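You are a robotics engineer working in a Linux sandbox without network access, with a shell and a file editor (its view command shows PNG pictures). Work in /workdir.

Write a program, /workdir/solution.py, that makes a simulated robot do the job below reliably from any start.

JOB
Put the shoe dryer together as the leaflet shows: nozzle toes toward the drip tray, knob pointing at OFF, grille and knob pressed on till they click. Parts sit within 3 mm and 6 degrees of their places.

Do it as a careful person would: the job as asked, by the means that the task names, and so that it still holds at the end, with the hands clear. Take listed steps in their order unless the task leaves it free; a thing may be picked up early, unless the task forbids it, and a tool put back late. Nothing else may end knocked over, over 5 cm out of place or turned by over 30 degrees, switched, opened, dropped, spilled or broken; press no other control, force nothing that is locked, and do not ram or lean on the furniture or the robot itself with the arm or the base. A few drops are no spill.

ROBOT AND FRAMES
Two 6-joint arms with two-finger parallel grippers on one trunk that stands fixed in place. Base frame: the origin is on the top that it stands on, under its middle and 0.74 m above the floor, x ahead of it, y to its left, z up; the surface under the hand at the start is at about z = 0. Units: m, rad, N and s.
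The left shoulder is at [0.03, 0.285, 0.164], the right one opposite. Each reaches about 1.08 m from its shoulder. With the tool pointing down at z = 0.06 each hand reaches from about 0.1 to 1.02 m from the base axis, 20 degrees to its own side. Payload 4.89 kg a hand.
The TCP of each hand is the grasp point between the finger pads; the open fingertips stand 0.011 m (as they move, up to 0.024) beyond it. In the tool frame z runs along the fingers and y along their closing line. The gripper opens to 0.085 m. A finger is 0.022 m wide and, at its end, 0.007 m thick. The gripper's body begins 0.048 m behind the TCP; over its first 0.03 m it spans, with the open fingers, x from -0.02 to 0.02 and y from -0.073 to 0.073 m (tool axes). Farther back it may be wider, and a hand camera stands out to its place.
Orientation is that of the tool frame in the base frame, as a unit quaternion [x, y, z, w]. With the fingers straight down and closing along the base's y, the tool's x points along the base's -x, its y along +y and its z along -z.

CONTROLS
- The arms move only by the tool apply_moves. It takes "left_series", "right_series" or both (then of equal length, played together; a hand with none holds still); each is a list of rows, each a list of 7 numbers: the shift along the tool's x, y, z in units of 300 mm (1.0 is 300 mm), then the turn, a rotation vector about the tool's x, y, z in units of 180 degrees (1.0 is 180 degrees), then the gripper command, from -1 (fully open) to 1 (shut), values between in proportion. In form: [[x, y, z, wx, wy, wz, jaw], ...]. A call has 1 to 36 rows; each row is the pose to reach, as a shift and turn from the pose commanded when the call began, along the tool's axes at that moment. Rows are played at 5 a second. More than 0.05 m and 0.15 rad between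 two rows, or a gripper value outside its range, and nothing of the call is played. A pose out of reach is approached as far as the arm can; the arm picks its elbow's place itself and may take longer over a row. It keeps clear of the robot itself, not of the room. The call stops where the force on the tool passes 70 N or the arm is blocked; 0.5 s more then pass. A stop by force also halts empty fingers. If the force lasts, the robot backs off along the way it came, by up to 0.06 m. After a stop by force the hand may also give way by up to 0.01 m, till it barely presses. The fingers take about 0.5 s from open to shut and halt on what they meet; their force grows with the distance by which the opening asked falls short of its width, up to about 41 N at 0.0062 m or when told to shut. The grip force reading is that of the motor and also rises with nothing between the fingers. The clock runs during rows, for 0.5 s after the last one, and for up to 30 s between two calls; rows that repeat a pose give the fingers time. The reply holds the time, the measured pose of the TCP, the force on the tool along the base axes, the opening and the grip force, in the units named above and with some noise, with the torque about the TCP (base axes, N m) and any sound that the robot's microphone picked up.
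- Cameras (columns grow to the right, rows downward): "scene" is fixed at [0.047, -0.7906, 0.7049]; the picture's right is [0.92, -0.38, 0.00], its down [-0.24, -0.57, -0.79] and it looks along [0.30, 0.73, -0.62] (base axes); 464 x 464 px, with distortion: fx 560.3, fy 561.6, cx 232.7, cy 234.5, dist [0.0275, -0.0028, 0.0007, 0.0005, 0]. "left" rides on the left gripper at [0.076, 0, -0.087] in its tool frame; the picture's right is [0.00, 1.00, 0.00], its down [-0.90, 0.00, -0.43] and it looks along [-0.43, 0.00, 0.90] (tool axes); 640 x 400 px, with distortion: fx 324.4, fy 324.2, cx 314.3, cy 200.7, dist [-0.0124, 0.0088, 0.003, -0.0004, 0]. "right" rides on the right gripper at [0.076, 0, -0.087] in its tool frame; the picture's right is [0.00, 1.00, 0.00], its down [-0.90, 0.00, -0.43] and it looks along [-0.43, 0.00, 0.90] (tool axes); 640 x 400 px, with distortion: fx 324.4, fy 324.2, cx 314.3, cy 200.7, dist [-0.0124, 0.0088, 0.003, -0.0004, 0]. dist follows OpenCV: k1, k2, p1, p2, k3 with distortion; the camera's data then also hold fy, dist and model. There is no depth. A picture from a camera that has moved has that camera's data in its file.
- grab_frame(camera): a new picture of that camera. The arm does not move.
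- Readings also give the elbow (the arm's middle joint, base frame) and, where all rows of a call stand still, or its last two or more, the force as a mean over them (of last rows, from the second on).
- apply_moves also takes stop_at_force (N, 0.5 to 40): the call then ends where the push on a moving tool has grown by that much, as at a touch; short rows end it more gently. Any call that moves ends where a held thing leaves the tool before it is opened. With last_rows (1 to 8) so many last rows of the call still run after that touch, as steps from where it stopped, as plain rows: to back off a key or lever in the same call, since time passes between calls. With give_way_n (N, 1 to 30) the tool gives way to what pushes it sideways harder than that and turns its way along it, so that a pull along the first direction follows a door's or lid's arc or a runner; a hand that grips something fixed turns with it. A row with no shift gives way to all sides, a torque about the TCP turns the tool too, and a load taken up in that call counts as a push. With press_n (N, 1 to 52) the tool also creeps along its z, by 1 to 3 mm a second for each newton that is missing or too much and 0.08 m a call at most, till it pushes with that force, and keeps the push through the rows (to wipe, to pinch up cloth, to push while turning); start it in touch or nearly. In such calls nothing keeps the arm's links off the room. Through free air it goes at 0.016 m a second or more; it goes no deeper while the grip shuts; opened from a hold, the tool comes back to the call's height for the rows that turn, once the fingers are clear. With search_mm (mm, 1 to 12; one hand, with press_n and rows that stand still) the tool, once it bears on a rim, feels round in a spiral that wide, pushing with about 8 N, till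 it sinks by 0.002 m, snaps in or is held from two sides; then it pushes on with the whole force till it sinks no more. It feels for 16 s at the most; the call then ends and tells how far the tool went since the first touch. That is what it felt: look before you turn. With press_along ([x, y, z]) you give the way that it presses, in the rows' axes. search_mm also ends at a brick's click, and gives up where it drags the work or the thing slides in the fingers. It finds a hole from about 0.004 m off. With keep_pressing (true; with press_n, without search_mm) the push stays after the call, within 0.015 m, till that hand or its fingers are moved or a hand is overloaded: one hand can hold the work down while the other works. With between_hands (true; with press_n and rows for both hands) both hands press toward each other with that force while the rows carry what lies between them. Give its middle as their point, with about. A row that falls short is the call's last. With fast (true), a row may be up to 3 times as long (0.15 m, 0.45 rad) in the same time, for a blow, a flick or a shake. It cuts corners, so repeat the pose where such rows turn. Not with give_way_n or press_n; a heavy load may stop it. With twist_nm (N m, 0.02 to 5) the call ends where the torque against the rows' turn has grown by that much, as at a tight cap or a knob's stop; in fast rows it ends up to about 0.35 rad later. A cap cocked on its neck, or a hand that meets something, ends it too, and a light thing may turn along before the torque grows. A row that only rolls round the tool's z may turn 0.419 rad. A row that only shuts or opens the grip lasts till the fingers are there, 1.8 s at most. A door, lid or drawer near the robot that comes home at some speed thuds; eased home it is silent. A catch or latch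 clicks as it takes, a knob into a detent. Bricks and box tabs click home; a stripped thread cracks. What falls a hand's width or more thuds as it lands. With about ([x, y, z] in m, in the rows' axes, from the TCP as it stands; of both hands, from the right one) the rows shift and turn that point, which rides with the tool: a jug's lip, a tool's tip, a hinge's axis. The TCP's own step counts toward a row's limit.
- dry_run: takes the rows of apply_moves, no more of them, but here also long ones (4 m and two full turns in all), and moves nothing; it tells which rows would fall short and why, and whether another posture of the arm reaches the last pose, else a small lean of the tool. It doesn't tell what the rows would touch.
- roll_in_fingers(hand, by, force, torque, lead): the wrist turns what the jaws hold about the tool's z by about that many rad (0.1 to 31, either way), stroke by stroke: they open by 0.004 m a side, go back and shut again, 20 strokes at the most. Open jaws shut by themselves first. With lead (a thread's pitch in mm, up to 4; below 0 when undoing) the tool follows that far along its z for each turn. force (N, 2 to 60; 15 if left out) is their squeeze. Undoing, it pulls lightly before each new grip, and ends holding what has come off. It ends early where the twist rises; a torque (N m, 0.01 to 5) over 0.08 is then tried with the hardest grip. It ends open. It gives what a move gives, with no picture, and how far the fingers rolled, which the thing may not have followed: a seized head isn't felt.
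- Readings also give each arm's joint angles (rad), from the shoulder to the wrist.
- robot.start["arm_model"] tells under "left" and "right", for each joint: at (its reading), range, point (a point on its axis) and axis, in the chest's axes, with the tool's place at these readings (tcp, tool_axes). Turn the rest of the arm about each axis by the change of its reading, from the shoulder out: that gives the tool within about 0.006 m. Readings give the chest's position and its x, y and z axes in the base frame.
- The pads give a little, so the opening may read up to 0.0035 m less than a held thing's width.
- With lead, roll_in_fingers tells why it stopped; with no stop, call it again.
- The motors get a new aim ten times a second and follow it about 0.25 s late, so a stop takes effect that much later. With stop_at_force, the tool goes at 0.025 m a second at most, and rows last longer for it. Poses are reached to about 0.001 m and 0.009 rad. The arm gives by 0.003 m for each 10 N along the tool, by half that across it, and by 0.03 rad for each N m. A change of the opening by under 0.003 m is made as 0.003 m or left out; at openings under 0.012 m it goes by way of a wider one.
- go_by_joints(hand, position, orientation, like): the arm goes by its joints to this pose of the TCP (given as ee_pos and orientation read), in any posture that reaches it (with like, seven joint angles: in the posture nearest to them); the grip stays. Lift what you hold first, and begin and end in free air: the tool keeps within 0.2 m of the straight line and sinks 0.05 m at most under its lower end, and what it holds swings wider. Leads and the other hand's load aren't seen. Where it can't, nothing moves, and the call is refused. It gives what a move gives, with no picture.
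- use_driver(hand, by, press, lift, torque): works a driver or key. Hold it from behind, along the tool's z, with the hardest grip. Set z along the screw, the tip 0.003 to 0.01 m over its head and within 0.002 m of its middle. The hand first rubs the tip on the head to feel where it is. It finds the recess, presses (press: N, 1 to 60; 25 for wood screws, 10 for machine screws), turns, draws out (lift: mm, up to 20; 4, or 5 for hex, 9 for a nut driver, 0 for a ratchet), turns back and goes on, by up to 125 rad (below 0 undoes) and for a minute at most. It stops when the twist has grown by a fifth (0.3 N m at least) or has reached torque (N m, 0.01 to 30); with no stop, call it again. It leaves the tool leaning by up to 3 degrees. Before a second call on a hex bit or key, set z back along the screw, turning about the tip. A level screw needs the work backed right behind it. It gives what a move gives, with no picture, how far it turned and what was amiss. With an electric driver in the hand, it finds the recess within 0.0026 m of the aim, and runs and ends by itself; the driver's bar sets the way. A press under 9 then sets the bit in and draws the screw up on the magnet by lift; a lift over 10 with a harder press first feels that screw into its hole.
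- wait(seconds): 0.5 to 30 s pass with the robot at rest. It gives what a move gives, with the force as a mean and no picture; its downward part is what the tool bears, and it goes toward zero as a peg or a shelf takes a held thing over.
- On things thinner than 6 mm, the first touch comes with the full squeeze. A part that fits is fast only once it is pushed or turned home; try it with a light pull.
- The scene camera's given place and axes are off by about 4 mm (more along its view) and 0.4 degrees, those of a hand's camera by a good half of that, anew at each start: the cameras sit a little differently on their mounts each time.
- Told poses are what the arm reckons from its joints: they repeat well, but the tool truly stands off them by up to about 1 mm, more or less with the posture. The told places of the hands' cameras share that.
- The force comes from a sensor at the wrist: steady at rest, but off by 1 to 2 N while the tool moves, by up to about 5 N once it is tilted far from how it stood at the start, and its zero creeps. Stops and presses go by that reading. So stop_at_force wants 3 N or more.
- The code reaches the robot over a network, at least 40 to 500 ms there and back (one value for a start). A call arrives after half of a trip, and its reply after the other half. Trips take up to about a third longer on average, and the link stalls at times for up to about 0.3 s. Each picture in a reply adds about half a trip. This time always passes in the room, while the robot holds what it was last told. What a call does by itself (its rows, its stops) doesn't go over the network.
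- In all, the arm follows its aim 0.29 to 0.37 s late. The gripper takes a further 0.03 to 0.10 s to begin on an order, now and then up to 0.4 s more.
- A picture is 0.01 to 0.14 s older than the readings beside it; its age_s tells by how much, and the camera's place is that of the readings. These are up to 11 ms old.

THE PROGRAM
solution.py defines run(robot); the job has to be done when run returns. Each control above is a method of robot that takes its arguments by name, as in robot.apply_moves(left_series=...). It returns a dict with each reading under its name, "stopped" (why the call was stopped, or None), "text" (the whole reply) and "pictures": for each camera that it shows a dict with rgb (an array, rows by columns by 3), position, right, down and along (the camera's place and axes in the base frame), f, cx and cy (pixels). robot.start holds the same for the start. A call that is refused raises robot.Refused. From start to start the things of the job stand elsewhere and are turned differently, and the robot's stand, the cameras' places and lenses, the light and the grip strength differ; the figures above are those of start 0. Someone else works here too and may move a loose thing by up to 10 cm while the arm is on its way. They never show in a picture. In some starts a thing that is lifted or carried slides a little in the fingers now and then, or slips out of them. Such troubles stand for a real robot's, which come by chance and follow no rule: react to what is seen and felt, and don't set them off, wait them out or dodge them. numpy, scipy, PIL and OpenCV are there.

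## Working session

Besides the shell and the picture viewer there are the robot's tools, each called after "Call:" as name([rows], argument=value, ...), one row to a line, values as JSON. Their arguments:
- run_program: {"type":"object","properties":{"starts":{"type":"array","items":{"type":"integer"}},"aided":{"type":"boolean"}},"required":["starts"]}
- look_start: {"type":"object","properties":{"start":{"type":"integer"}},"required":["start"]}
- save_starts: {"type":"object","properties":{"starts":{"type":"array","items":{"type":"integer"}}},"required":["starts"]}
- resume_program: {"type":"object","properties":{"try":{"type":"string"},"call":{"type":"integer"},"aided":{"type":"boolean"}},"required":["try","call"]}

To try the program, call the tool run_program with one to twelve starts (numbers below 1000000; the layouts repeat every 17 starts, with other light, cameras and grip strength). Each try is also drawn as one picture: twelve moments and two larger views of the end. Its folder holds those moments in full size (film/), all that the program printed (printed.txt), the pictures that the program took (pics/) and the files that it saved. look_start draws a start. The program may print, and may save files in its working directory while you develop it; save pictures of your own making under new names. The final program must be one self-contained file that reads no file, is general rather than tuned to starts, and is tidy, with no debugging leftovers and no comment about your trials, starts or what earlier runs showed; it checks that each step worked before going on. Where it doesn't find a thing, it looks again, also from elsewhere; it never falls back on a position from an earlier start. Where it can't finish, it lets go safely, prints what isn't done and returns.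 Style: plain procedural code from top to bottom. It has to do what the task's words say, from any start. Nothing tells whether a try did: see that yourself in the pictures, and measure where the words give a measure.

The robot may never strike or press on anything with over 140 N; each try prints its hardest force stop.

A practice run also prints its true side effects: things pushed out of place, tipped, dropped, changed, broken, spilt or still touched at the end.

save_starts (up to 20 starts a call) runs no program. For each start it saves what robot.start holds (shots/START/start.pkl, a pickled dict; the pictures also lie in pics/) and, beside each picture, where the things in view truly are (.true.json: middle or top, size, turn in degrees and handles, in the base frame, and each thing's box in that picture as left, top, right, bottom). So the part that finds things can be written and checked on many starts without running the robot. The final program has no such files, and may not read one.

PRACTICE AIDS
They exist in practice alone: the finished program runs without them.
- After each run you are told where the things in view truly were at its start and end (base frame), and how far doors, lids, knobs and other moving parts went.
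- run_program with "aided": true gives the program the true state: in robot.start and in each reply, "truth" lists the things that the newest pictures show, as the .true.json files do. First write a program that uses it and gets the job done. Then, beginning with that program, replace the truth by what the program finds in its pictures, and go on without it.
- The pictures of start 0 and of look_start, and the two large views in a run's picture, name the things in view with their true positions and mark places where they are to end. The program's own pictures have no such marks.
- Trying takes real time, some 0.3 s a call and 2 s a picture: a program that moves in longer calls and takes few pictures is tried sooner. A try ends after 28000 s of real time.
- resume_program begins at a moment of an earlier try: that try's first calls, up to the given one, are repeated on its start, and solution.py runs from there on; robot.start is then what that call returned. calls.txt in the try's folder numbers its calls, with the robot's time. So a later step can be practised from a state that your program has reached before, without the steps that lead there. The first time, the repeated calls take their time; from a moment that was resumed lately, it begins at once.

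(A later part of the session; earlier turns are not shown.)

Call:
run_program(starts=[87,88,89,90,91,92,93,94,95,96,97,98])

```text
start 87: the program ran to its end; ended at 1096 s after 543 calls; force stops 0; side effects: none; picture: runs/030_start87/film.png
truly, at the start (base frame, m): dryer body middle [0.304, -0.052, 0.04], turned -91.0 degrees; fan wheel middle [0.483, -0.354, 0.014], turned -7.0 degrees; charcoal filter middle [0.536, 0.232, 0.027], turned -128.0 degrees; drip tray middle [0.259, 0.277, 0.011], turned -77.0 degrees; air tube middle [0.354, 0.402, 0.048], turned -94.0 degrees; air tube middle [0.366, 0.327, 0.048], turned 113.0 degrees; air tube middle [0.15, 0.322, 0.048], turned 80.0 degrees; air tube middle [0.544, 0.306, 0.048], turned 0.0 degrees; shoe nozzle middle [0.328, -0.332, 0.049], turned 133.0 degrees; shoe nozzle middle [0.357, -0.48, 0.049], turned 84.0 degrees; timer knob middle [0.208, -0.419, 0.01], turned 8.0 degrees; dryer leaflet middle [0.561, -0.061, 0.133], turned -91.0 degrees
truly, at the end (base frame, m): dryer body middle [0.304, -0.052, 0.04], turned -91.0 degrees; fan wheel middle [0.334, -0.052, 0.036], turned 50.0 degrees; charcoal filter middle [0.336, 0.018, 0.049], turned -91.0 degrees; drip tray middle [0.245, -0.05, 0.025], turned -91.0 degrees; air tube middle [0.332, -0.172, 0.183], turned -90.0 degrees; air tube middle [0.336, 0.068, 0.108], turned 89.0 degrees; air tube middle [0.336, 0.068, 0.183], turned -91.0 degrees; air tube middle [0.332, -0.172, 0.108], turned -91.0 degrees; shoe nozzle middle [0.322, 0.068, 0.259], turned -91.0 degrees; shoe nozzle middle [0.317, -0.172, 0.259], turned -91.0 degrees; fan grille middle [0.334, -0.052, 0.066], turned 136.0 degrees; timer knob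 middle [0.323, -0.122, 0.07], turned -92.0 degrees
[133] the left arm was stopped on its way: stopped in row 16 (left hand): the arm was blocked (upper arm on something outside); the commanded pose is now the measured one
[135] the left arm was stopped on its way: stopped in row 2 (left hand): the arm was blocked (upper arm on something outside); the commanded pose is now the measured one
[215] the wheel is not in the fingers
[444] the grille has swung in the fingers
[704] the tube is not where it was
[743] no way to the tube
[752] no way to the tube
[920] the right arm was stopped on its way: stopped in row 11 (right hand): the held thing left the tool; the commanded pose is now the measured one
[920] the nozzle is not in the fingers
[1096] The shoe dryer is put together.
pecks {'filter': 1, 'wheel': 1, 'knob': 1, 'grille': 1, 'tray': 1, 'tube': 4, 'nozzle': 2} views 131 calls 543 real 886 cpu 103

start 88: the program ran to its end; ended at 854 s after 405 calls; force stops 0; side effects: none; picture: runs/030_start88/film.png
truly, at the start (base frame, m): dryer body middle [0.283, -0.074, 0.04], turned -95.0 degrees; fan wheel middle [0.075, -0.283, 0.014], turned -157.0 degrees; charcoal filter middle [0.432, 0.142, 0.027], turned 175.0 degrees; drip tray middle [0.107, 0.201, 0.011], turned -101.0 degrees; air tube middle [0.492, 0.274, 0.048], turned -7.0 degrees; air tube middle [0.44, 0.01, 0.048], turned -159.0 degrees; air tube middle [0.373, 0.295, 0.048], turned -148.0 degrees; shoe nozzle middle [0.448, -0.259, 0.049], turned -42.0 degrees; shoe nozzle middle [0.401, -0.438, 0.049], turned 0.0 degrees; fan grille middle [0.273, -0.361, 0.012], turned 62.0 degrees; timer knob middle [0.177, -0.371, 0.01], turned -44.0 degrees; dryer leaflet middle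 [0.617, -0.047, 0.133], turned -90.0 degrees
truly, at the end (base frame, m): dryer body middle [0.283, -0.074, 0.04], turned -95.0 degrees; fan wheel middle [0.314, -0.077, 0.036], turned -176.0 degrees; charcoal filter middle [0.319, -0.008, 0.049], turned -95.0 degrees; drip tray middle [0.225, -0.068, 0.025], turned 85.0 degrees; air tube middle [0.324, 0.042, 0.108], turned -95.0 degrees; air tube middle [0.303, -0.197, 0.108], turned 85.0 degrees; air tube middle [0.303, -0.197, 0.183], turned 85.0 degrees; air tube middle [0.324, 0.042, 0.183], turned -96.0 degrees; shoe nozzle middle [0.309, 0.044, 0.259], turned -96.0 degrees; shoe nozzle middle [0.289, -0.195, 0.259], turned -95.0 degrees; fan grille middle [0.313, -0.077, 0.066], turned 85.0 degrees; timer knob middle [0.297, -0.146, 0.07], turned -96.0 degrees
[324] no way to the knob
[519] the tray is not seen in its seat
[854] The shoe dryer is put together.
pecks {'filter': 1, 'wheel': 1, 'knob': 1, 'grille': 1, 'tray': 1, 'tube': 4, 'nozzle': 2} views 98 calls 405 real 703 cpu 71

start 89: the program ran to its end; ended at 680 s after 380 calls; force stops 0; side effects: none; picture: runs/030_start89/film.png
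truly, at the start (base frame, m): dryer body middle [0.303, -0.047, 0.04], turned -90.0 degrees; fan wheel middle [0.156, -0.148, 0.014], turned -155.0 degrees; charcoal filter middle [0.185, 0.382, 0.027], turned 90.0 degrees; drip tray middle [0.202, 0.211, 0.011], turned 25.0 degrees; air tube middle [0.371, 0.333, 0.048], turned -13.0 degrees; air tube middle [0.447, -0.038, 0.048], turned -162.0 degrees; air tube middle [0.439, 0.098, 0.048], turned -44.0 degrees; air tube middle [0.445, 0.23, 0.048], turned 115.0 degrees; shoe nozzle middle [0.438, -0.3, 0.049], turned 85.0 degrees; shoe nozzle middle [0.444, -0.405, 0.049], turned -66.0 degrees; fan grille middle [0.229, -0.417, 0.012], turned 170.0 degrees; timer knob middle [0.427, -0.521, 0.01], turned 45.0 degrees; dryer leaflet middle [0.617, -0.047, 0.133], turned -90.0 degrees
truly, at the end (base frame, m): dryer body middle [0.303, -0.047, 0.04], turned -90.0 degrees; fan wheel middle [0.333, -0.047, 0.036], turned -122.0 degrees; charcoal filter middle [0.333, 0.023, 0.049], turned -90.0 degrees; drip tray middle [0.244, -0.047, 0.025], turned 90.0 degrees; air tube middle [0.333, -0.167, 0.183], turned -90.0 degrees; air tube middle [0.333, 0.072, 0.183], turned 90.0 degrees; air tube middle [0.333, -0.167, 0.108], turned -90.0 degrees; air tube middle [0.333, 0.073, 0.108], turned 90.0 degrees; shoe nozzle middle [0.319, -0.167, 0.259], turned -90.0 degrees; shoe nozzle middle [0.319, 0.072, 0.259], turned -91.0 degrees; fan grille middle [0.333, -0.047, 0.066], turned 148.0 degrees; timer knob middle [0.323, -0.117, 0.07], turned -90.0 degrees
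[680] The shoe dryer is put together.
pecks {'filter': 1, 'wheel': 1, 'knob': 11, 'grille': 1, 'tray': 1, 'tube': 4, 'nozzle': 2} views 90 calls 380 real 593 cpu 48

start 90: the program ran to its end; ended at 666 s after 340 calls; force stops 0; side effects: none; picture: runs/030_start90/film.png
truly, at the start (base frame, m): dryer body middle [0.303, 0.053, 0.04], turned -90.0 degrees; fan wheel middle [0.354, -0.205, 0.014], turned -9.0 degrees; charcoal filter middle [0.455, 0.4, 0.027], turned 106.0 degrees; drip tray middle [0.24, 0.384, 0.011], turned -75.0 degrees; air tube middle [0.453, -0.016, 0.048], turned 141.0 degrees; air tube middle [0.109, 0.17, 0.048], turned 151.0 degrees; air tube middle [0.409, 0.268, 0.048], turned -180.0 degrees; air tube middle [0.441, 0.058, 0.048], turned -5.0 degrees; shoe nozzle middle [0.443, -0.191, 0.049], turned -7.0 degrees; shoe nozzle middle [0.504, -0.33, 0.049], turned -167.0 degrees; fan grille middle [0.199, -0.208, 0.012], turned -49.0 degrees; timer knob middle [0.362, -0.329, 0.01], turned -56.0 degrees; dryer leaflet middle [0.617, 0.053, 0.133], turned -90.0 degrees
truly, at the end (base frame, m): dryer body middle [0.303, 0.053, 0.04], turned -90.0 degrees; fan wheel middle [0.333, 0.053, 0.036], turned 21.0 degrees; charcoal filter middle [0.333, 0.123, 0.049], turned 91.0 degrees; drip tray middle [0.244, 0.053, 0.025], turned -90.0 degrees; air tube middle [0.333, -0.067, 0.183], turned 90.0 degrees; air tube middle [0.333, -0.067, 0.108], turned 90.0 degrees; air tube middle [0.333, 0.173, 0.108], turned -90.0 degrees; air tube middle [0.332, 0.173, 0.183], turned -90.0 degrees; shoe nozzle middle [0.318, 0.173, 0.259], turned -90.0 degrees; shoe nozzle middle [0.318, -0.067, 0.259], turned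 -90.0 degrees; fan grille middle [0.333, 0.053, 0.066], turned -14.0 degrees; timer knob middle [0.323, -0.017, 0.07], turned -90.0 degrees; dryer leaflet middle [0.617, 0.053, 0.133], turned -90.0 degrees
[666] The shoe dryer is put together.
pecks {'filter': 1, 'wheel': 1, 'knob': 1, 'grille': 1, 'tray': 1, 'tube': 5, 'nozzle': 2} views 82 calls 340 real 585 cpu 50

start 91: the program ran to its end; ended at 747 s after 373 calls; force stops 0; side effects: none; picture: runs/030_start91/film.png
truly, at the start (base frame, m): dryer body middle [0.33, -0.056, 0.04], turned -4.0 degrees; fan wheel middle [0.037, -0.28, 0.014], turned -104.0 degrees; charcoal filter middle [0.32, 0.311, 0.027], turned 63.0 degrees; drip tray middle [0.128, 0.217, 0.011], turned -143.0 degrees; air tube middle [0.477, 0.091, 0.048], turned 177.0 degrees; air tube middle [0.381, 0.236, 0.048], turned -144.0 degrees; air tube middle [0.288, 0.223, 0.048], turned -11.0 degrees; air tube middle [0.412, 0.382, 0.048], turned 125.0 degrees; shoe nozzle middle [0.246, -0.219, 0.049], turned 73.0 degrees; shoe nozzle middle [0.4, -0.291, 0.049], turned 129.0 degrees; fan grille middle [0.219, -0.349, 0.012], turned -102.0 degrees; timer knob middle [0.345, -0.465, 0.01], turned 106.0 degrees; dryer leaflet middle [0.617, -0.047, 0.133], turned -90.0 degrees
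truly, at the end (base frame, m): dryer body middle [0.33, -0.056, 0.04], turned -4.0 degrees; fan wheel middle [0.332, -0.026, 0.036], turned 154.0 degrees; charcoal filter middle [0.262, -0.021, 0.049], turned -4.0 degrees; drip tray middle [0.326, -0.115, 0.025], turned 176.0 degrees; air tube middle [0.452, -0.034, 0.108], turned 176.0 degrees; air tube middle [0.212, -0.017, 0.108], turned 176.0 degrees; air tube middle [0.452, -0.034, 0.183], turned -4.0 degrees; air tube middle [0.212, -0.016, 0.183], turned 176.0 degrees; shoe nozzle middle [0.211, -0.03, 0.259], turned -3.0 degrees; shoe nozzle middle [0.451, -0.048, 0.259], turned -5.0 degrees; fan grille middle [0.332, -0.026, 0.066], turned -75.0 degrees; timer knob middle [0.401, -0.041, 0.07], turned -4.0 degrees
[746] The shoe dryer is put together.
pecks {'filter': 1, 'wheel': 1, 'knob': 1, 'grille': 1, 'tray': 2, 'tube': 4, 'nozzle': 2} views 91 calls 373 real 644 cpu 66

start 92: the program ran to its end; ended at 1578 s after 731 calls; force stops 0; side effects: none; picture: runs/030_start92/film.png
truly, at the start (base frame, m): dryer body middle [0.303, -0.047, 0.04], turned -90.0 degrees; charcoal filter middle [0.508, 0.206, 0.027], turned 95.0 degrees; drip tray middle [0.113, 0.125, 0.011], turned 85.0 degrees; air tube middle [0.455, -0.06, 0.048], turned -83.0 degrees; air tube middle [0.405, 0.177, 0.048], turned 88.0 degrees; air tube middle [0.257, 0.294, 0.048], turned 75.0 degrees; air tube middle [0.429, 0.252, 0.048], turned 28.0 degrees; shoe nozzle middle [0.388, -0.284, 0.049], turned -119.0 degrees; shoe nozzle middle [0.362, -0.438, 0.049], turned 151.0 degrees; fan grille middle [0.202, -0.408, 0.012], turned -168.0 degrees; timer knob middle [0.244, -0.507, 0.01],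 turned 72.0 degrees; shoe cream jar middle [0.296, -0.815, 0.019], turned -90.0 degrees; shoe lace packet middle [0.381, -0.81, 0.011], turned -86.0 degrees; toddler shoe middle [0.171, -0.815, 0.022], turned 0.0 degrees; suede brush middle [0.331, -0.905, 0.014], turned -2.0 degrees; toddler shoe middle [0.171, -0.905, 0.022], turned 0.0 degrees
truly, at the end (base frame, m): dryer body middle [0.303, -0.047, 0.04], turned -90.0 degrees; fan wheel middle [0.333, -0.048, 0.036], turned -148.0 degrees; charcoal filter middle [0.334, 0.023, 0.049], turned 90.0 degrees; drip tray middle [0.113, 0.125, 0.011], turned 85.0 degrees; air tube middle [0.455, -0.06, 0.048], turned -83.0 degrees; air tube middle [0.405, 0.177, 0.048], turned 88.0 degrees; air tube middle [0.257, 0.294, 0.048], turned 75.0 degrees; air tube middle [0.429, 0.252, 0.048], turned 28.0 degrees; shoe nozzle middle [0.388, -0.284, 0.049], turned -119.0 degrees; fan grille middle [0.444, -0.548, 0.012], turned 131.0 degrees; timer knob middle [0.323, -0.117, 0.07], turned -91.0 degrees
[331] the right arm was stopped on its way: stopped in row 7 (right hand): the held thing left the tool; the commanded pose is now the measured one
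[331] the grille is not in the fingers
[378] the grille is not in the fingers
[430] the grille is not in the fingers
[481] the grille is not in the fingers
[694] the right arm was stopped on its way: stopped in row 14 (right hand): the held thing left the tool; the commanded pose is now the measured one
[694] the grille is not in the fingers
[1169] the grille is not in the fingers
[1578] Not done: grille, tray, tube, tube, tube, tube, nozzle, nozzle
pecks {'filter': 1, 'wheel': 1, 'knob': 1} views 177 calls 731 real 1117 cpu 194

start 93: the program ran to its end; ended at 617 s after 337 calls; force stops 0; side effects: none; picture: runs/030_start93/film.png
truly, at the start (base frame, m): dryer body middle [0.269, -0.003, 0.04], turned 166.0 degrees; fan wheel middle [0.222, -0.198, 0.014], turned 166.0 degrees; charcoal filter middle [0.356, 0.337, 0.027], turned -26.0 degrees; drip tray middle [0.266, 0.36, 0.011], turned -97.0 degrees; air tube middle [0.359, 0.249, 0.048], turned 41.0 degrees; air tube middle [0.369, 0.417, 0.048], turned -73.0 degrees; air tube middle [0.134, 0.233, 0.048], turned 86.0 degrees; air tube middle [0.425, 0.199, 0.048], turned -5.0 degrees; shoe nozzle middle [0.369, -0.193, 0.049], turned 96.0 degrees; shoe nozzle middle [0.387, -0.299, 0.049], turned -108.0 degrees; fan grille middle [0.109, -0.277, 0.012], turned 148.0 degrees; timer knob middle [0.454, -0.377, 0.01], turned 114.0 degrees; dryer leaflet middle [0.599, -0.016, 0.133], turned -90.0 degrees
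truly, at the end (base frame, m): dryer body middle [0.269, -0.003, 0.04], turned 166.0 degrees; fan wheel middle [0.262, -0.032, 0.036], turned -175.0 degrees; charcoal filter middle [0.33, -0.049, 0.049], turned 166.0 degrees; drip tray middle [0.283, 0.055, 0.025], turned 166.0 degrees; air tube middle [0.379, -0.061, 0.108], turned -14.0 degrees; air tube middle [0.145, -0.004, 0.108], turned 166.0 degrees; air tube middle [0.379, -0.061, 0.183], turned 167.0 degrees; air tube middle [0.145, -0.005, 0.183], turned -14.0 degrees; shoe nozzle middle [0.148, 0.009, 0.259], turned 166.0 degrees; shoe nozzle middle [0.382, -0.047, 0.259], turned 167.0 degrees; fan grille middle [0.262, -0.032, 0.066], turned 158.0 degrees; timer knob middle [0.196, -0.006, 0.07], turned 166.0 degrees
[617] The shoe dryer is put together.
pecks {'filter': 1, 'wheel': 1, 'knob': 1, 'grille': 1, 'tray': 1, 'tube': 4, 'nozzle': 2} views 82 calls 337 real 525 cpu 43

start 94: the program ran to its end; ended at 841 s after 384 calls; force stops 0; side effects: none; picture: runs/030_start94/film.png
truly, at the start (base frame, m): dryer body middle [0.25, 0.051, 0.04], turned -92.0 degrees; fan wheel middle [-0.025, -0.131, 0.014], turned 0.0 degrees; charcoal filter middle [0.025, 0.202, 0.027], turned 76.0 degrees; drip tray middle [0.184, 0.375, 0.011], turned -90.0 degrees; air tube middle [0.312, 0.299, 0.048], turned -156.0 degrees; air tube middle [0.448, 0.335, 0.048], turned -101.0 degrees; air tube middle [0.436, 0.419, 0.048], turned 144.0 degrees; shoe nozzle middle [0.287, -0.189, 0.049], turned 37.0 degrees; shoe nozzle middle [0.434, -0.303, 0.049], turned 41.0 degrees; fan grille middle [0.199, -0.317, 0.012], turned -31.0 degrees; timer knob middle [0.293, -0.308, 0.01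], turned -41.0 degrees; dryer leaflet middle [0.509, 0.046, 0.133], turned -104.0 degrees
truly, at the end (base frame, m): dryer body middle [0.25, 0.051, 0.04], turned -92.0 degrees; fan wheel middle [0.28, 0.05, 0.036], turned -28.0 degrees; charcoal filter middle [0.282, 0.12, 0.049], turned -92.0 degrees; drip tray middle [0.19, 0.053, 0.025], turned 88.0 degrees; air tube middle [0.283, 0.17, 0.183], turned 88.0 degrees; air tube middle [0.276, -0.07, 0.183], turned -92.0 degrees; air tube middle [0.283, 0.17, 0.108], turned -92.0 degrees; air tube middle [0.276, -0.07, 0.108], turned 88.0 degrees; shoe nozzle middle [0.269, 0.17, 0.259], turned -91.0 degrees; shoe nozzle middle [0.262, -0.069, 0.259], turned -91.0 degrees; fan grille middle [0.28, 0.05, 0.066], turned -4.0 degrees; timer knob middle [0.268, -0.019, 0.07], turned -91.0 degrees; dryer leaflet middle [0.509, 0.046, 0.133], turned -104.0 degrees
[711] the nozzle has swung in the fingers
[841] The shoe dryer is put together.
pecks {'filter': 2, 'wheel': 1, 'knob': 1, 'grille': 1, 'tray': 1, 'tube': 4, 'nozzle': 2} views 90 calls 384 real 647 cpu 46

start 95: the program ran to its end; ended at 732 s after 375 calls; force stops 0; side effects: none; picture: runs/030_start95/film.png
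truly, at the start (base frame, m): dryer body middle [0.31, -0.045, 0.04], turned -93.0 degrees; charcoal filter middle [0.473, 0.161, 0.027], turned -19.0 degrees; drip tray middle [0.131, 0.266, 0.011], turned 1.0 degrees; air tube middle [0.457, 0.035, 0.048], turned -138.0 degrees; air tube middle [0.13, -0.049, 0.048], turned 166.0 degrees; air tube middle [0.161, 0.115, 0.048], turned -26.0 degrees; shoe nozzle middle [0.416, -0.287, 0.049], turned -140.0 degrees; shoe nozzle middle [0.339, -0.414, 0.049], turned -40.0 degrees; fan grille middle [0.199, -0.34, 0.012], turned 33.0 degrees; timer knob middle [0.403, -0.511, 0.01], turned -134.0 degrees; dryer leaflet middle [0.617, -0.075, 0.133], turned -89.0 degrees
truly, at the end (base frame, m): dryer body middle [0.31, -0.045, 0.04], turned -93.0 degrees; fan wheel middle [0.34, -0.047, 0.036], turned -73.0 degrees; charcoal filter middle [0.343, 0.024, 0.049], turned -93.0 degrees; drip tray middle [0.251, -0.042, 0.025], turned 87.0 degrees; air tube middle [0.346, 0.074, 0.108], turned -93.0 degrees; air tube middle [0.346, 0.074, 0.183], turned -93.0 degrees; air tube middle [0.334, -0.166, 0.108], turned -93.0 degrees; air tube middle [0.334, -0.166, 0.183], turned -93.0 degrees; shoe nozzle middle [0.32, -0.165, 0.259], turned -93.0 degrees; shoe nozzle middle [0.331, 0.075, 0.259], turned -92.0 degrees; fan grille middle [0.34, -0.047, 0.066], turned 58.0 degrees; timer knob middle [0.326, -0.116, 0.07], turned -92.0 degrees
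[334] the fingers met something on their way down to the tray
[732] The shoe dryer is put together.
pecks {'filter': 52, 'wheel': 1, 'knob': 1, 'grille': 1, 'tray': 1, 'tube': 4, 'nozzle': 2} views 91 calls 375 real 690 cpu 91

start 96: the program ran to its end; ended at 794 s after 395 calls; force stops 0; side effects: none; picture: runs/030_start96/film.png
truly, at the start (base frame, m): dryer body middle [0.282, -0.067, 0.04], turned 90.0 degrees; fan wheel middle [0.165, -0.506, 0.014], turned -42.0 degrees; charcoal filter middle [0.059, 0.257, 0.027], turned -1.0 degrees; drip tray middle [0.233, 0.263, 0.011], turned -90.0 degrees; air tube middle [0.442, 0.341, 0.048], turned 157.0 degrees; air tube middle [0.137, 0.12, 0.048], turned -57.0 degrees; air tube middle [0.442, -0.014, 0.048], turned -5.0 degrees; air tube middle [0.382, 0.249, 0.048], turned -35.0 degrees; shoe nozzle middle [0.368, -0.284, 0.049], turned -66.0 degrees; shoe nozzle middle [0.489, -0.332, 0.049], turned -172.0 degrees; fan grille middle [0.18, -0.355, 0.012], turned -11.0 degrees; timer knob middle [0.277, -0.382, 0.01], turned 30.0 degrees; dryer leaflet middle [0.616, -0.036, 0.133], turned -91.0 degrees
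truly, at the end (base frame, m): dryer body middle [0.282, -0.066, 0.04], turned 90.0 degrees; fan wheel middle [0.251, -0.066, 0.036], turned 25.0 degrees; charcoal filter middle [0.252, -0.136, 0.049], turned -90.0 degrees; drip tray middle [0.341, -0.067, 0.025], turned -90.0 degrees; air tube middle [0.252, -0.187, 0.183], turned 90.0 degrees; air tube middle [0.252, -0.186, 0.108], turned -90.0 degrees; air tube middle [0.252, 0.054, 0.108], turned -90.0 degrees; air tube middle [0.252, 0.054, 0.183], turned -90.0 degrees; shoe nozzle middle [0.266, -0.187, 0.259], turned 89.0 degrees; shoe nozzle middle [0.266, 0.054, 0.259], turned 89.0 degrees; fan grille middle [0.252, -0.066, 0.066], turned -41.0 degrees; timer knob middle [0.262, 0.004, 0.07], turned 90.0 degrees
[328] no way to the grille
[794] The shoe dryer is put together.
pecks {'filter': 1, 'wheel': 1, 'knob': 1, 'grille': 1, 'tray': 4, 'tube': 5, 'nozzle': 2} views 92 calls 395 real 661 cpu 57

start 97: the program ran to its end; ended at 1067 s after 443 calls; force stops 1, the hardest at 70 N; side effects: none; picture: runs/030_start97/film.png
truly, at the start (base frame, m): dryer body middle [0.272, 0.085, 0.04], turned -89.0 degrees; fan wheel middle [0.082, -0.091, 0.014], turned -163.0 degrees; charcoal filter middle [0.144, 0.242, 0.007], turned 75.0 degrees; drip tray middle [0.216, 0.401, 0.011], turned -95.0 degrees; air tube middle [0.056, 0.182, 0.048], turned 88.0 degrees; air tube middle [0.331, 0.516, 0.048], turned 169.0 degrees; air tube middle [0.413, 0.095, 0.048], turned -74.0 degrees; air tube middle [0.405, 0.334, 0.048], turned 29.0 degrees; shoe nozzle middle [0.319, -0.292, 0.049], turned 135.0 degrees; fan grille middle [0.15, -0.282, 0.012], turned 139.0 degrees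; timer knob middle [0.414, -0.31, 0.01], turned -62.0 degrees; dryer leaflet middle [0.565, 0.114, 0.133], turned -91.0 degrees
truly, at the end (base frame, m): dryer body middle [0.272, 0.085, 0.04], turned -89.0 degrees; fan wheel middle [0.302, 0.086, 0.036], turned 107.0 degrees; charcoal filter middle [0.3, 0.156, 0.049], turned 91.0 degrees; drip tray middle [0.213, 0.084, 0.025], turned 91.0 degrees; air tube middle [0.299, 0.205, 0.183], turned 91.0 degrees; air tube middle [0.304, -0.035, 0.183], turned 91.0 degrees; air tube middle [0.304, -0.035, 0.108], turned -88.0 degrees; air tube middle [0.299, 0.205, 0.108], turned 91.0 degrees; shoe nozzle middle [0.285, 0.205, 0.259], turned -89.0 degrees; shoe nozzle middle [0.29, -0.035, 0.259], turned -89.0 degrees; fan grille middle [0.302, 0.085, 0.066], turned 166.0 degrees; timer knob middle [0.293, 0.015, 0.07], turned -89.0 degrees; dryer leaflet middle [0.565, 0.114, 0.133], turned -91.0 degrees
[269] the filter is not in the fingers
[1067] The shoe dryer is put together.
pecks {'filter': 3, 'wheel': 1, 'knob': 1, 'grille': 1, 'tray': 1, 'tube': 4, 'nozzle': 2} views 104 calls 443 real 806 cpu 86

start 98: the program ran to its end; ended at 652 s after 347 calls; force stops 0; side effects: none; picture: runs/030_start98/film.png
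truly, at the start (base frame, m): dryer body middle [0.303, 0.053, 0.04], turned -90.0 degrees; fan wheel middle [0.128, -0.19, 0.014], turned 26.0 degrees; charcoal filter middle [0.49, 0.371, 0.027], turned 102.0 degrees; drip tray middle [0.238, 0.417, 0.011], turned -100.0 degrees; air tube middle [0.438, 0.03, 0.048], turned -170.0 degrees; air tube middle [0.355, 0.309, 0.048], turned -111.0 degrees; air tube middle [0.445, 0.289, 0.048], turned 100.0 degrees; air tube middle [0.449, 0.501, 0.048], turned 138.0 degrees; shoe nozzle middle [0.426, -0.198, 0.049], turned 50.0 degrees; shoe nozzle middle [0.389, -0.386, 0.049], turned 88.0 degrees; fan grille middle [0.259, -0.184, 0.012], turned -80.0 degrees; timer knob middle [0.248, -0.389, 0.01], turned -110.0 degrees; dryer leaflet middle [0.589, 0.016, 0.133], turned -91.0 degrees
truly, at the end (base frame, m): dryer body middle [0.303, 0.053, 0.04], turned -90.0 degrees; fan wheel middle [0.333, 0.053, 0.036], turned 58.0 degrees; charcoal filter middle [0.334, 0.123, 0.049], turned 90.0 degrees; drip tray middle [0.244, 0.053, 0.025], turned -90.0 degrees; air tube middle [0.333, -0.067, 0.183], turned -90.0 degrees; air tube middle [0.333, 0.173, 0.108], turned -90.0 degrees; air tube middle [0.333, -0.067, 0.108], turned 90.0 degrees; air tube middle [0.333, 0.173, 0.183], turned 90.0 degrees; shoe nozzle middle [0.319, 0.173, 0.259], turned -89.0 degrees; shoe nozzle middle [0.318, -0.067, 0.259], turned -90.0 degrees; fan grille middle [0.333, 0.053, 0.066], turned -51.0 degrees; timer knob middle [0.323, -0.017, 0.07], turned -89.0 degrees; dryer leaflet middle [0.589, 0.016, 0.133], turned -91.0 degrees
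[652] The shoe dryer is put together.
pecks {'filter': 1, 'wheel': 1, 'knob': 1, 'grille': 1, 'tray': 1, 'tube': 4, 'nozzle': 2} views 88 calls 347 real 588 cpu 77
```

```bash
cd /workdir; grep -n "PRINT\|take \|DRAG\|LOSE\|closely\|roughly\|plan_help\|SEAT" runs/030_start92/log.txt | cut -c1-210 | sed -n 1,110p
```

```text
63:[ 52  122.6]   closely tube 3 [429.1, 251.6, 0.0] yaw 27.6 tilt 0.0 up 1.00 worth 0.94 [429. 252.  48.]  cpu 5
79:[ 52  122.6] SEAT 0 filter
80:[ 52  122.6]  take filter [508.4, 205.9, 0.0] yaw 95.0 tilt 0.0 left tilt 0 width 0.014 open 0.038 score 0.0363 goal [333.4, 22.9, 22.0] yaw 90.1 tilt 0.0
86:[ 59  144.6]      l fill_seat/take 21 {'stop_at_force': 6} [507.7, 205.2, 70.4] F [0.1, -0.4, 0.9] T [0.05, 0.02, 0.0] w 0.0381  
91:[ 63  149.0]      l fill_seat/take 3 {'stop_at_force': 12} [507.5, 205.1, 78.1] F [-0.1, -0.2, -0.6] T [0.03, -0.02, -0.01] w 0.0141  
111:[ 77  171.9] SEAT 1 wheel
112:[ 77  171.9]  take wheel [197.0, -301.6, -0.0] yaw 3.3 tilt 0.0 left tilt 0 width 0.016 open 0.040 score 0.0357 goal [332.4, -47.0, 22.0] yaw 30.0 tilt 0.0
118:[ 84  186.9]      l fill_seat/take 21 {'stop_at_force': 6} [196.2, -301.8, 44.6] F [-0.3, -0.4, 0.3] T [0.06, -0.07, 0.01] w 0.04  
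123:[ 88  191.2]      l fill_seat/take 3 {'stop_at_force': 12} [196.3, -301.7, 53.3] F [0.1, -0.3, -0.2] T [0.05, -0.01, -0.03] w 0.0156  
142:[102  213.8] SEAT 2 knob
143:[102  213.8]   plan_help True cpu 0.7
144:[102  213.8]  take knob [243.5, -506.6, -0.0] yaw 76.9 tilt 0.0 right tilt 15 width 0.031 open 0.055 score 0.0236 goal [390.0, -551.0, 0.0] yaw 30.0 tilt 0.0
150:[109  231.9]      r fill_seat/take 21 {'stop_at_force': 6} [249.7, -507.7, 34.7] F [0.9, 0.1, 0.1] T [-0.03, 0.1, 0.02] w 0.0552  
155:[113  236.6]      r fill_seat/take 3 {'stop_at_force': 12} [249.5, -507.5, 41.9] F [0.3, -0.3, -1.0] T [0.04, 0.06, -0.01] w 0.0317  
170:[128  266.1]   closely knob 3 [390.7, -552.0, -0.0] yaw 29.9 tilt 0.0 up 1.00 worth 1.00 [ 391. -552.    9.]  cpu 4
171:[128  266.1] SEAT 2 knob
172:[128  266.1]  take knob [390.7, -552.0, -0.0] yaw 29.9 tilt 0.0 right tilt 0 width 0.031 open 0.055 score 0.0304 goal [322.8, -116.8, 60.0] yaw -89.9 tilt 0.0
177:[134  279.2]      r fill_seat/take 21 {'stop_at_force': 6} [390.7, -552.0, 32.5] F [0.3, 0.5, -0.1] T [-0.05, 0.01, 0.0] w 0.0552  
182:[138  284.3]      r fill_seat/take 3 {'stop_at_force': 12} [390.3, -551.6, 40.0] F [0.5, 0.6, -0.5] T [-0.08, 0.05, -0.01] w 0.0312  
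204:[153  309.8] SEAT 3 grille
205:[153  309.8]   plan_help True cpu 0.8
206:[153  309.8]  take grille [202.5, -408.4, -0.0] yaw -0.0 tilt 0.0 right tilt 30 width 0.018 open 0.042 score 0.0283 goal [450.0, -551.0, 0.0] yaw -60.0 tilt 0.0
211:[159  322.4]      r fill_seat/take 21 {'stop_at_force': 6} [213.0, -403.6, 42.9] F [0.7, -0.4, -0.1] T [0.03, 0.05, -0.02] w 0.0429  
216:[163  326.6]      r fill_seat/take 3 {'stop_at_force': 12} [212.9, -402.5, 51.0] F [0.6, -0.1, -1.3] T [-0.06, 0.14, -0.04] w 0.0176  
221:[165  330.6] PRINT the right arm was stopped on its way: stopped in row 7 (right hand): the held thing left the tool; the commanded pose is now the measured one
223:[165  330.6]   LOSE grille [416.9, -518.3, 133.2] yaw -51.5 tilt 0.6 sup 0.97 seen 0.62 None
224:[165  330.6] PRINT the grille is not in the fingers
240:[179  359.7]   closely grille 3 [322.2, -593.0, 8.6] yaw -16.6 tilt 0.0 up 1.00 worth 0.84 [ 322. -593.   20.]  cpu 5
242:[179  359.7] SEAT 3 grille
243:[179  359.7]  take grille [322.2, -593.0, 8.6] yaw -16.6 tilt 0.0 right tilt 0 width 0.018 open 0.042 score 0.0352 goal [333.3, -47.3, 54.0] yaw 90.1 tilt 0.0
248:[185  374.6]      r fill_seat/take 21 {'stop_at_force': 6} [322.2, -593.6, 51.7] F [0.4, 0.0, 0.1] T [0.0, 0.04, 0.02] w 0.0425  
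251:[187  377.5]   LOSE grille [322.2, -593.2, 8.5] yaw -17.1 tilt 0.0 sup 0.70 seen 1.00 0.6955017301038062
252:[187  377.5]  ! take the grille is not in the fingers
254:[187  377.5] PRINT the grille is not in the fingers
272:[202  412.2]   closely grille 3 [324.4, -591.4, 8.6] yaw -133.5 tilt 0.0 up 1.00 worth 0.84 [ 324. -591.   20.]  cpu 4
274:[202  412.2] SEAT 3 grille
275:[202  412.2]  take grille [324.4, -591.4, 8.6] yaw -133.5 tilt 0.0 right tilt 0 width 0.018 open 0.042 score 0.0353 goal [333.3, -47.3, 54.0] yaw -29.9 tilt 0.0
280:[208  426.7]      r fill_seat/take 21 {'stop_at_force': 6} [324.1, -592.2, 52.0] F [0.3, 0.2, 0.0] T [-0.04, 0.07, 0.01] w 0.042  
283:[210  429.7]   LOSE grille [324.5, -591.5, 8.5] yaw -133.5 tilt 0.1 sup 0.69 seen 1.00 0.6896551724137931
284:[210  429.7]  ! take the grille is not in the fingers
286:[210  429.7] PRINT the grille is not in the fingers
304:[225  464.4]   closely grille 3 [324.3, -593.5, 8.6] yaw 65.9 tilt 0.0 up 1.00 worth 0.85 [ 324. -594.   20.]  cpu 3
306:[225  464.4] SEAT 3 grille
307:[225  464.4]  take grille [324.3, -593.5, 8.6] yaw 65.9 tilt 0.0 right tilt 0 width 0.018 open 0.042 score 0.0352 goal [333.3, -47.3, 54.0] yaw 150.1 tilt 0.0
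312:[231  477.9]      r fill_seat/take 21 {'stop_at_force': 6} [324.3, -594.0, 52.1] F [0.5, 0.6, 0.4] T [-0.1, 0.05, 0.02] w 0.042  
315:[233  480.8]   LOSE grille [324.7, -593.5, 8.6] yaw 65.7 tilt 0.1 sup 0.70 seen 1.00 0.7024221453287197
316:[233  480.8]  ! take the grille is not in the fingers
318:[233  480.8] PRINT the grille is not in the fingers
336:[248  515.4]   closely grille 3 [324.0, -594.6, 23.0] yaw 129.8 tilt 0.0 up -1.00 worth 0.89 [ 324. -595.   12.]  cpu 3
338:[248  515.4] SEAT 3 grille
339:[248  515.4]   plan_help True cpu 1.9
340:[248  515.4]  take grille [324.0, -594.6, 23.0] yaw 129.8 tilt 0.0 right tilt 0 width 0.082 open 0.085 score 0.0128 goal [452.5, -552.4, 24.9] yaw -92.0 tilt 23.0
345:[254  531.9]      r fill_seat/take 21 {'stop_at_force': 6} [324.0, -594.7, 24.5] F [0.6, 0.2, 0.4] T [-0.04, 0.06, 0.03] w 0.0851  
350:[258  537.3]      r fill_seat/take 10 {'stop_at_force': 12} [324.6, -594.8, 61.2] F [0.5, 0.7, -0.4] T [-0.09, 0.05, -0.01] w 0.0812  
364:[272  567.2]   closely grille 3 [444.0, -547.2, 23.0] yaw -36.6 tilt 0.0 up -1.00 worth 0.92 [ 444. -547.   12.]  cpu 4
365:[272  567.2] SEAT 3 grille
366:[272  567.2]   plan_help True cpu 2.0
367:[272  567.2]  take grille [444.0, -547.2, 23.0] yaw -36.6 tilt 0.0 right tilt 0 width 0.082 open 0.085 score 0.0128 goal [452.5, -552.4, 24.9] yaw 60.0 tilt 23.0
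372:[278  582.0]      r fill_seat/take 21 {'stop_at_force': 6} [444.1, -547.8, 25.2] F [0.1, 0.3, 0.7] T [-0.03, 0.01, 0.01] w 0.0851  
377:[282  588.0]      r fill_seat/take 10 {'stop_at_force': 12} [443.2, -546.7, 60.9] F [0.5, -0.2, -1.0] T [0.03, 0.04, -0.01] w 0.0821  
391:[296  616.9]   closely grille 3 [444.5, -547.7, 23.0] yaw -1.5 tilt 0.0 up -1.00 worth 0.91 [ 444. -548.   12.]  cpu 4
392:[296  616.9] SEAT 3 grille
393:[296  616.9]   plan_help True cpu 2.1
394:[296  616.9]  take grille [444.5, -547.7, 23.0] yaw -1.5 tilt 0.0 right tilt 0 width 0.082 open 0.085 score 0.0128 goal [452.5, -552.4, 24.9] yaw 88.0 tilt 23.0
399:[302  631.8]      r fill_seat/take 21 {'stop_at_force': 6} [445.0, -547.0, 25.5] F [0.5, -0.2, 0.6] T [0.02, 0.05, 0.02] w 0.0851  
404:[306  638.2]      r fill_seat/take 10 {'stop_at_force': 12} [444.3, -546.9, 60.6] F [0.5, -0.1, -0.5] T [0.01, 0.07, -0.01] w 0.0812  
418:[320  667.1]   closely grille 3 [444.5, -547.1, 23.0] yaw 70.8 tilt 0.0 up -1.00 worth 0.90 [ 445. -547.   12.]  cpu 4
419:[320  667.1] SEAT 3 grille
420:[320  667.1]   plan_help True cpu 2.0
421:[320  667.1]  take grille [444.5, -547.1, 23.0] yaw 70.8 tilt 0.0 right tilt 0 width 0.082 open 0.085 score 0.0128 goal [452.5, -552.4, 24.9] yaw -177.9 tilt 23.0
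426:[326  682.8]      r fill_seat/take 21 {'stop_at_force': 6} [444.9, -547.4, 24.9] F [0.7, 0.4, 0.5] T [-0.05, 0.09, 0.03] w 0.0851  
431:[330  689.0]      r fill_seat/take 10 {'stop_at_force': 12} [443.9, -546.4, 60.6] F [0.8, -0.4, -0.3] T [0.05, 0.09, -0.02] w 0.0816  
436:[332  694.0] PRINT the right arm was stopped on its way: stopped in row 14 (right hand): the held thing left the tool; the commanded pose is now the measured one
438:[332  694.0]   LOSE grille [451.5, -551.9, 143.9] yaw 166.2 tilt 19.9 sup 0.80 seen 0.88 None
439:[332  694.0] PRINT the grille is not in the fingers
455:[346  724.3]   closely grille 3 [434.9, -567.9, 23.0] yaw -64.4 tilt 0.0 up -1.00 worth 0.91 [ 435. -568.   12.]  cpu 4
457:[346  724.3] SEAT 3 grille
458:[346  724.3]   plan_help True cpu 2.2
459:[346  724.3]  take grille [434.9, -567.9, 23.0] yaw -64.4 tilt 0.0 right tilt 0 width 0.082 open 0.085 score 0.0128 goal [452.5, -552.4, 24.9] yaw 2.1 tilt 23.0
464:[352  740.0]      r fill_seat/take 21 {'stop_at_force': 6} [435.3, -567.9, 25.0] F [0.3, -0.2, 0.4] T [0.05, 0.01, 0.02] w 0.0847  
469:[356  746.5]      r fill_seat/take 10 {'stop_at_force': 12} [434.7, -568.2, 61.3] F [1.0, -0.3, 0.0] T [0.06, 0.12, 0.0] w 0.0821  
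483:[370  775.0]   closely grille 3 [445.1, -548.0, 23.0] yaw 65.4 tilt 0.0 up -1.00 worth 0.90 [ 445. -548.   12.]  cpu 4
484:[370  775.0] SEAT 3 grille
485:[370  775.0]   plan_help True cpu 2.4
486:[370  775.0]  take grille [445.1, -548.0, 23.0] yaw 65.4 tilt 0.0 right tilt 0 width 0.082 open 0.085 score 0.0128 goal [452.5, -552.4, 24.9] yaw -120.0 tilt 23.0
491:[376  793.5]      r fill_seat/take 21 {'stop_at_force': 6} [445.5, -548.0, 24.9] F [0.3, 0.3, 0.3] T [-0.07, 0.03, 0.01] w 0.0851  
496:[380  799.7]      r fill_seat/take 10 {'stop_at_force': 12} [445.2, -546.9, 61.0] F [0.4, -0.3, 0.0] T [0.06, 0.06, -0.02] w 0.0812  
510:[394  830.3]   closely grille 3 [444.0, -547.3, 23.0] yaw -76.1 tilt 0.0 up -1.00 worth 0.89 [ 444. -547.   12.]  cpu 4
511:[394  830.3] SEAT 3 grille
512:[394  830.3]   plan_help True cpu 2.6
513:[394  830.3]  take grille [444.0, -547.3, 23.0] yaw -76.1 tilt 0.0 right tilt 0 width 0.082 open 0.085 score 0.0128 goal [452.5, -552.4, 24.9] yaw 2.1 tilt 23.0
518:[400  846.2]      r fill_seat/take 21 {'stop_at_force': 6} [444.0, -548.1, 25.1] F [0.1, -0.3, 0.6] T [0.05, 0.02, 0.01] w 0.0851  
523:[404  852.5]      r fill_seat/take 10 {'stop_at_force': 12} [443.2, -546.9, 61.2] F [0.6, 0.3, -0.4] T [-0.03, 0.1, -0.02] w 0.0807  
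537:[418  880.9]   closely grille 3 [444.2, -547.7, 23.0] yaw 101.6 tilt 0.0 up -1.00 worth 0.91 [ 444. -548.   12.]  cpu 4
538:[418  880.9] SEAT 3 grille
539:[418  880.9]   plan_help True cpu 2.1
540:[418  880.9]  take grille [444.2, -547.7, 23.0] yaw 101.6 tilt 0.0 right tilt 0 width 0.082 open 0.085 score 0.0128 goal [452.5, -552.4, 24.9] yaw -62.1 tilt 23.0
545:[424  901.2]      r fill_seat/take 21 {'stop_at_force': 6} [443.5, -546.5, 25.0] F [0.6, -0.3, 0.8] T [0.04, 0.08, 0.01] w 0.0851  
550:[428  907.6]      r fill_seat/take 10 {'stop_at_force': 12} [444.4, -548.0, 61.2] F [0.9, 0.3, 0.2] T [-0.05, 0.11, -0.02] w 0.0807  
564:[442  939.3]   closely grille 3 [444.7, -547.3, 23.0] yaw -88.5 tilt 0.0 up -1.00 worth 0.93 [ 445. -547.   12.]  cpu 4
565:[442  939.3] SEAT 3 grille
566:[442  939.3]   plan_help True cpu 2.1
567:[442  939.3]  take grille [444.7, -547.3, 23.0] yaw -88.5 tilt 0.0 right tilt 0 width 0.082 open 0.085 score 0.0128 goal [452.5, -552.4, 24.9] yaw 32.0 tilt 23.0
572:[448  955.8]      r fill_seat/take 21 {'stop_at_force': 6} [444.4, -547.7, 25.3] F [0.1, 0.6, 0.7] T [-0.1, 0.03, 0.02] w 0.0851  
577:[452  962.2]      r fill_seat/take 10 {'stop_at_force': 12} [444.9, -546.6, 61.0] F [0.7, 0.4, -0.1] T [-0.06, 0.09, -0.02] w 0.0821  
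591:[466  991.9]   closely grille 3 [444.1, -548.1, 23.0] yaw -154.4 tilt 0.0 up -1.00 worth 0.89 [ 444. -548.   12.]  cpu 4
592:[466  991.9] SEAT 3 grille
593:[466  991.9]   plan_help True cpu 2.3
594:[466  991.9]  take grille [444.1, -548.1, 23.0] yaw -154.4 tilt 0.0 right tilt 0 width 0.082 open 0.085 score 0.0128 goal [452.5, -552.4, 24.9] yaw 60.0 tilt 23.0
599:[472 1012.6]      r fill_seat/take 21 {'stop_at_force': 6} [445.3, -547.9, 25.5] F [0.6, -0.2, 1.1] T [0.01, 0.08, 0.01] w 0.0851  
```

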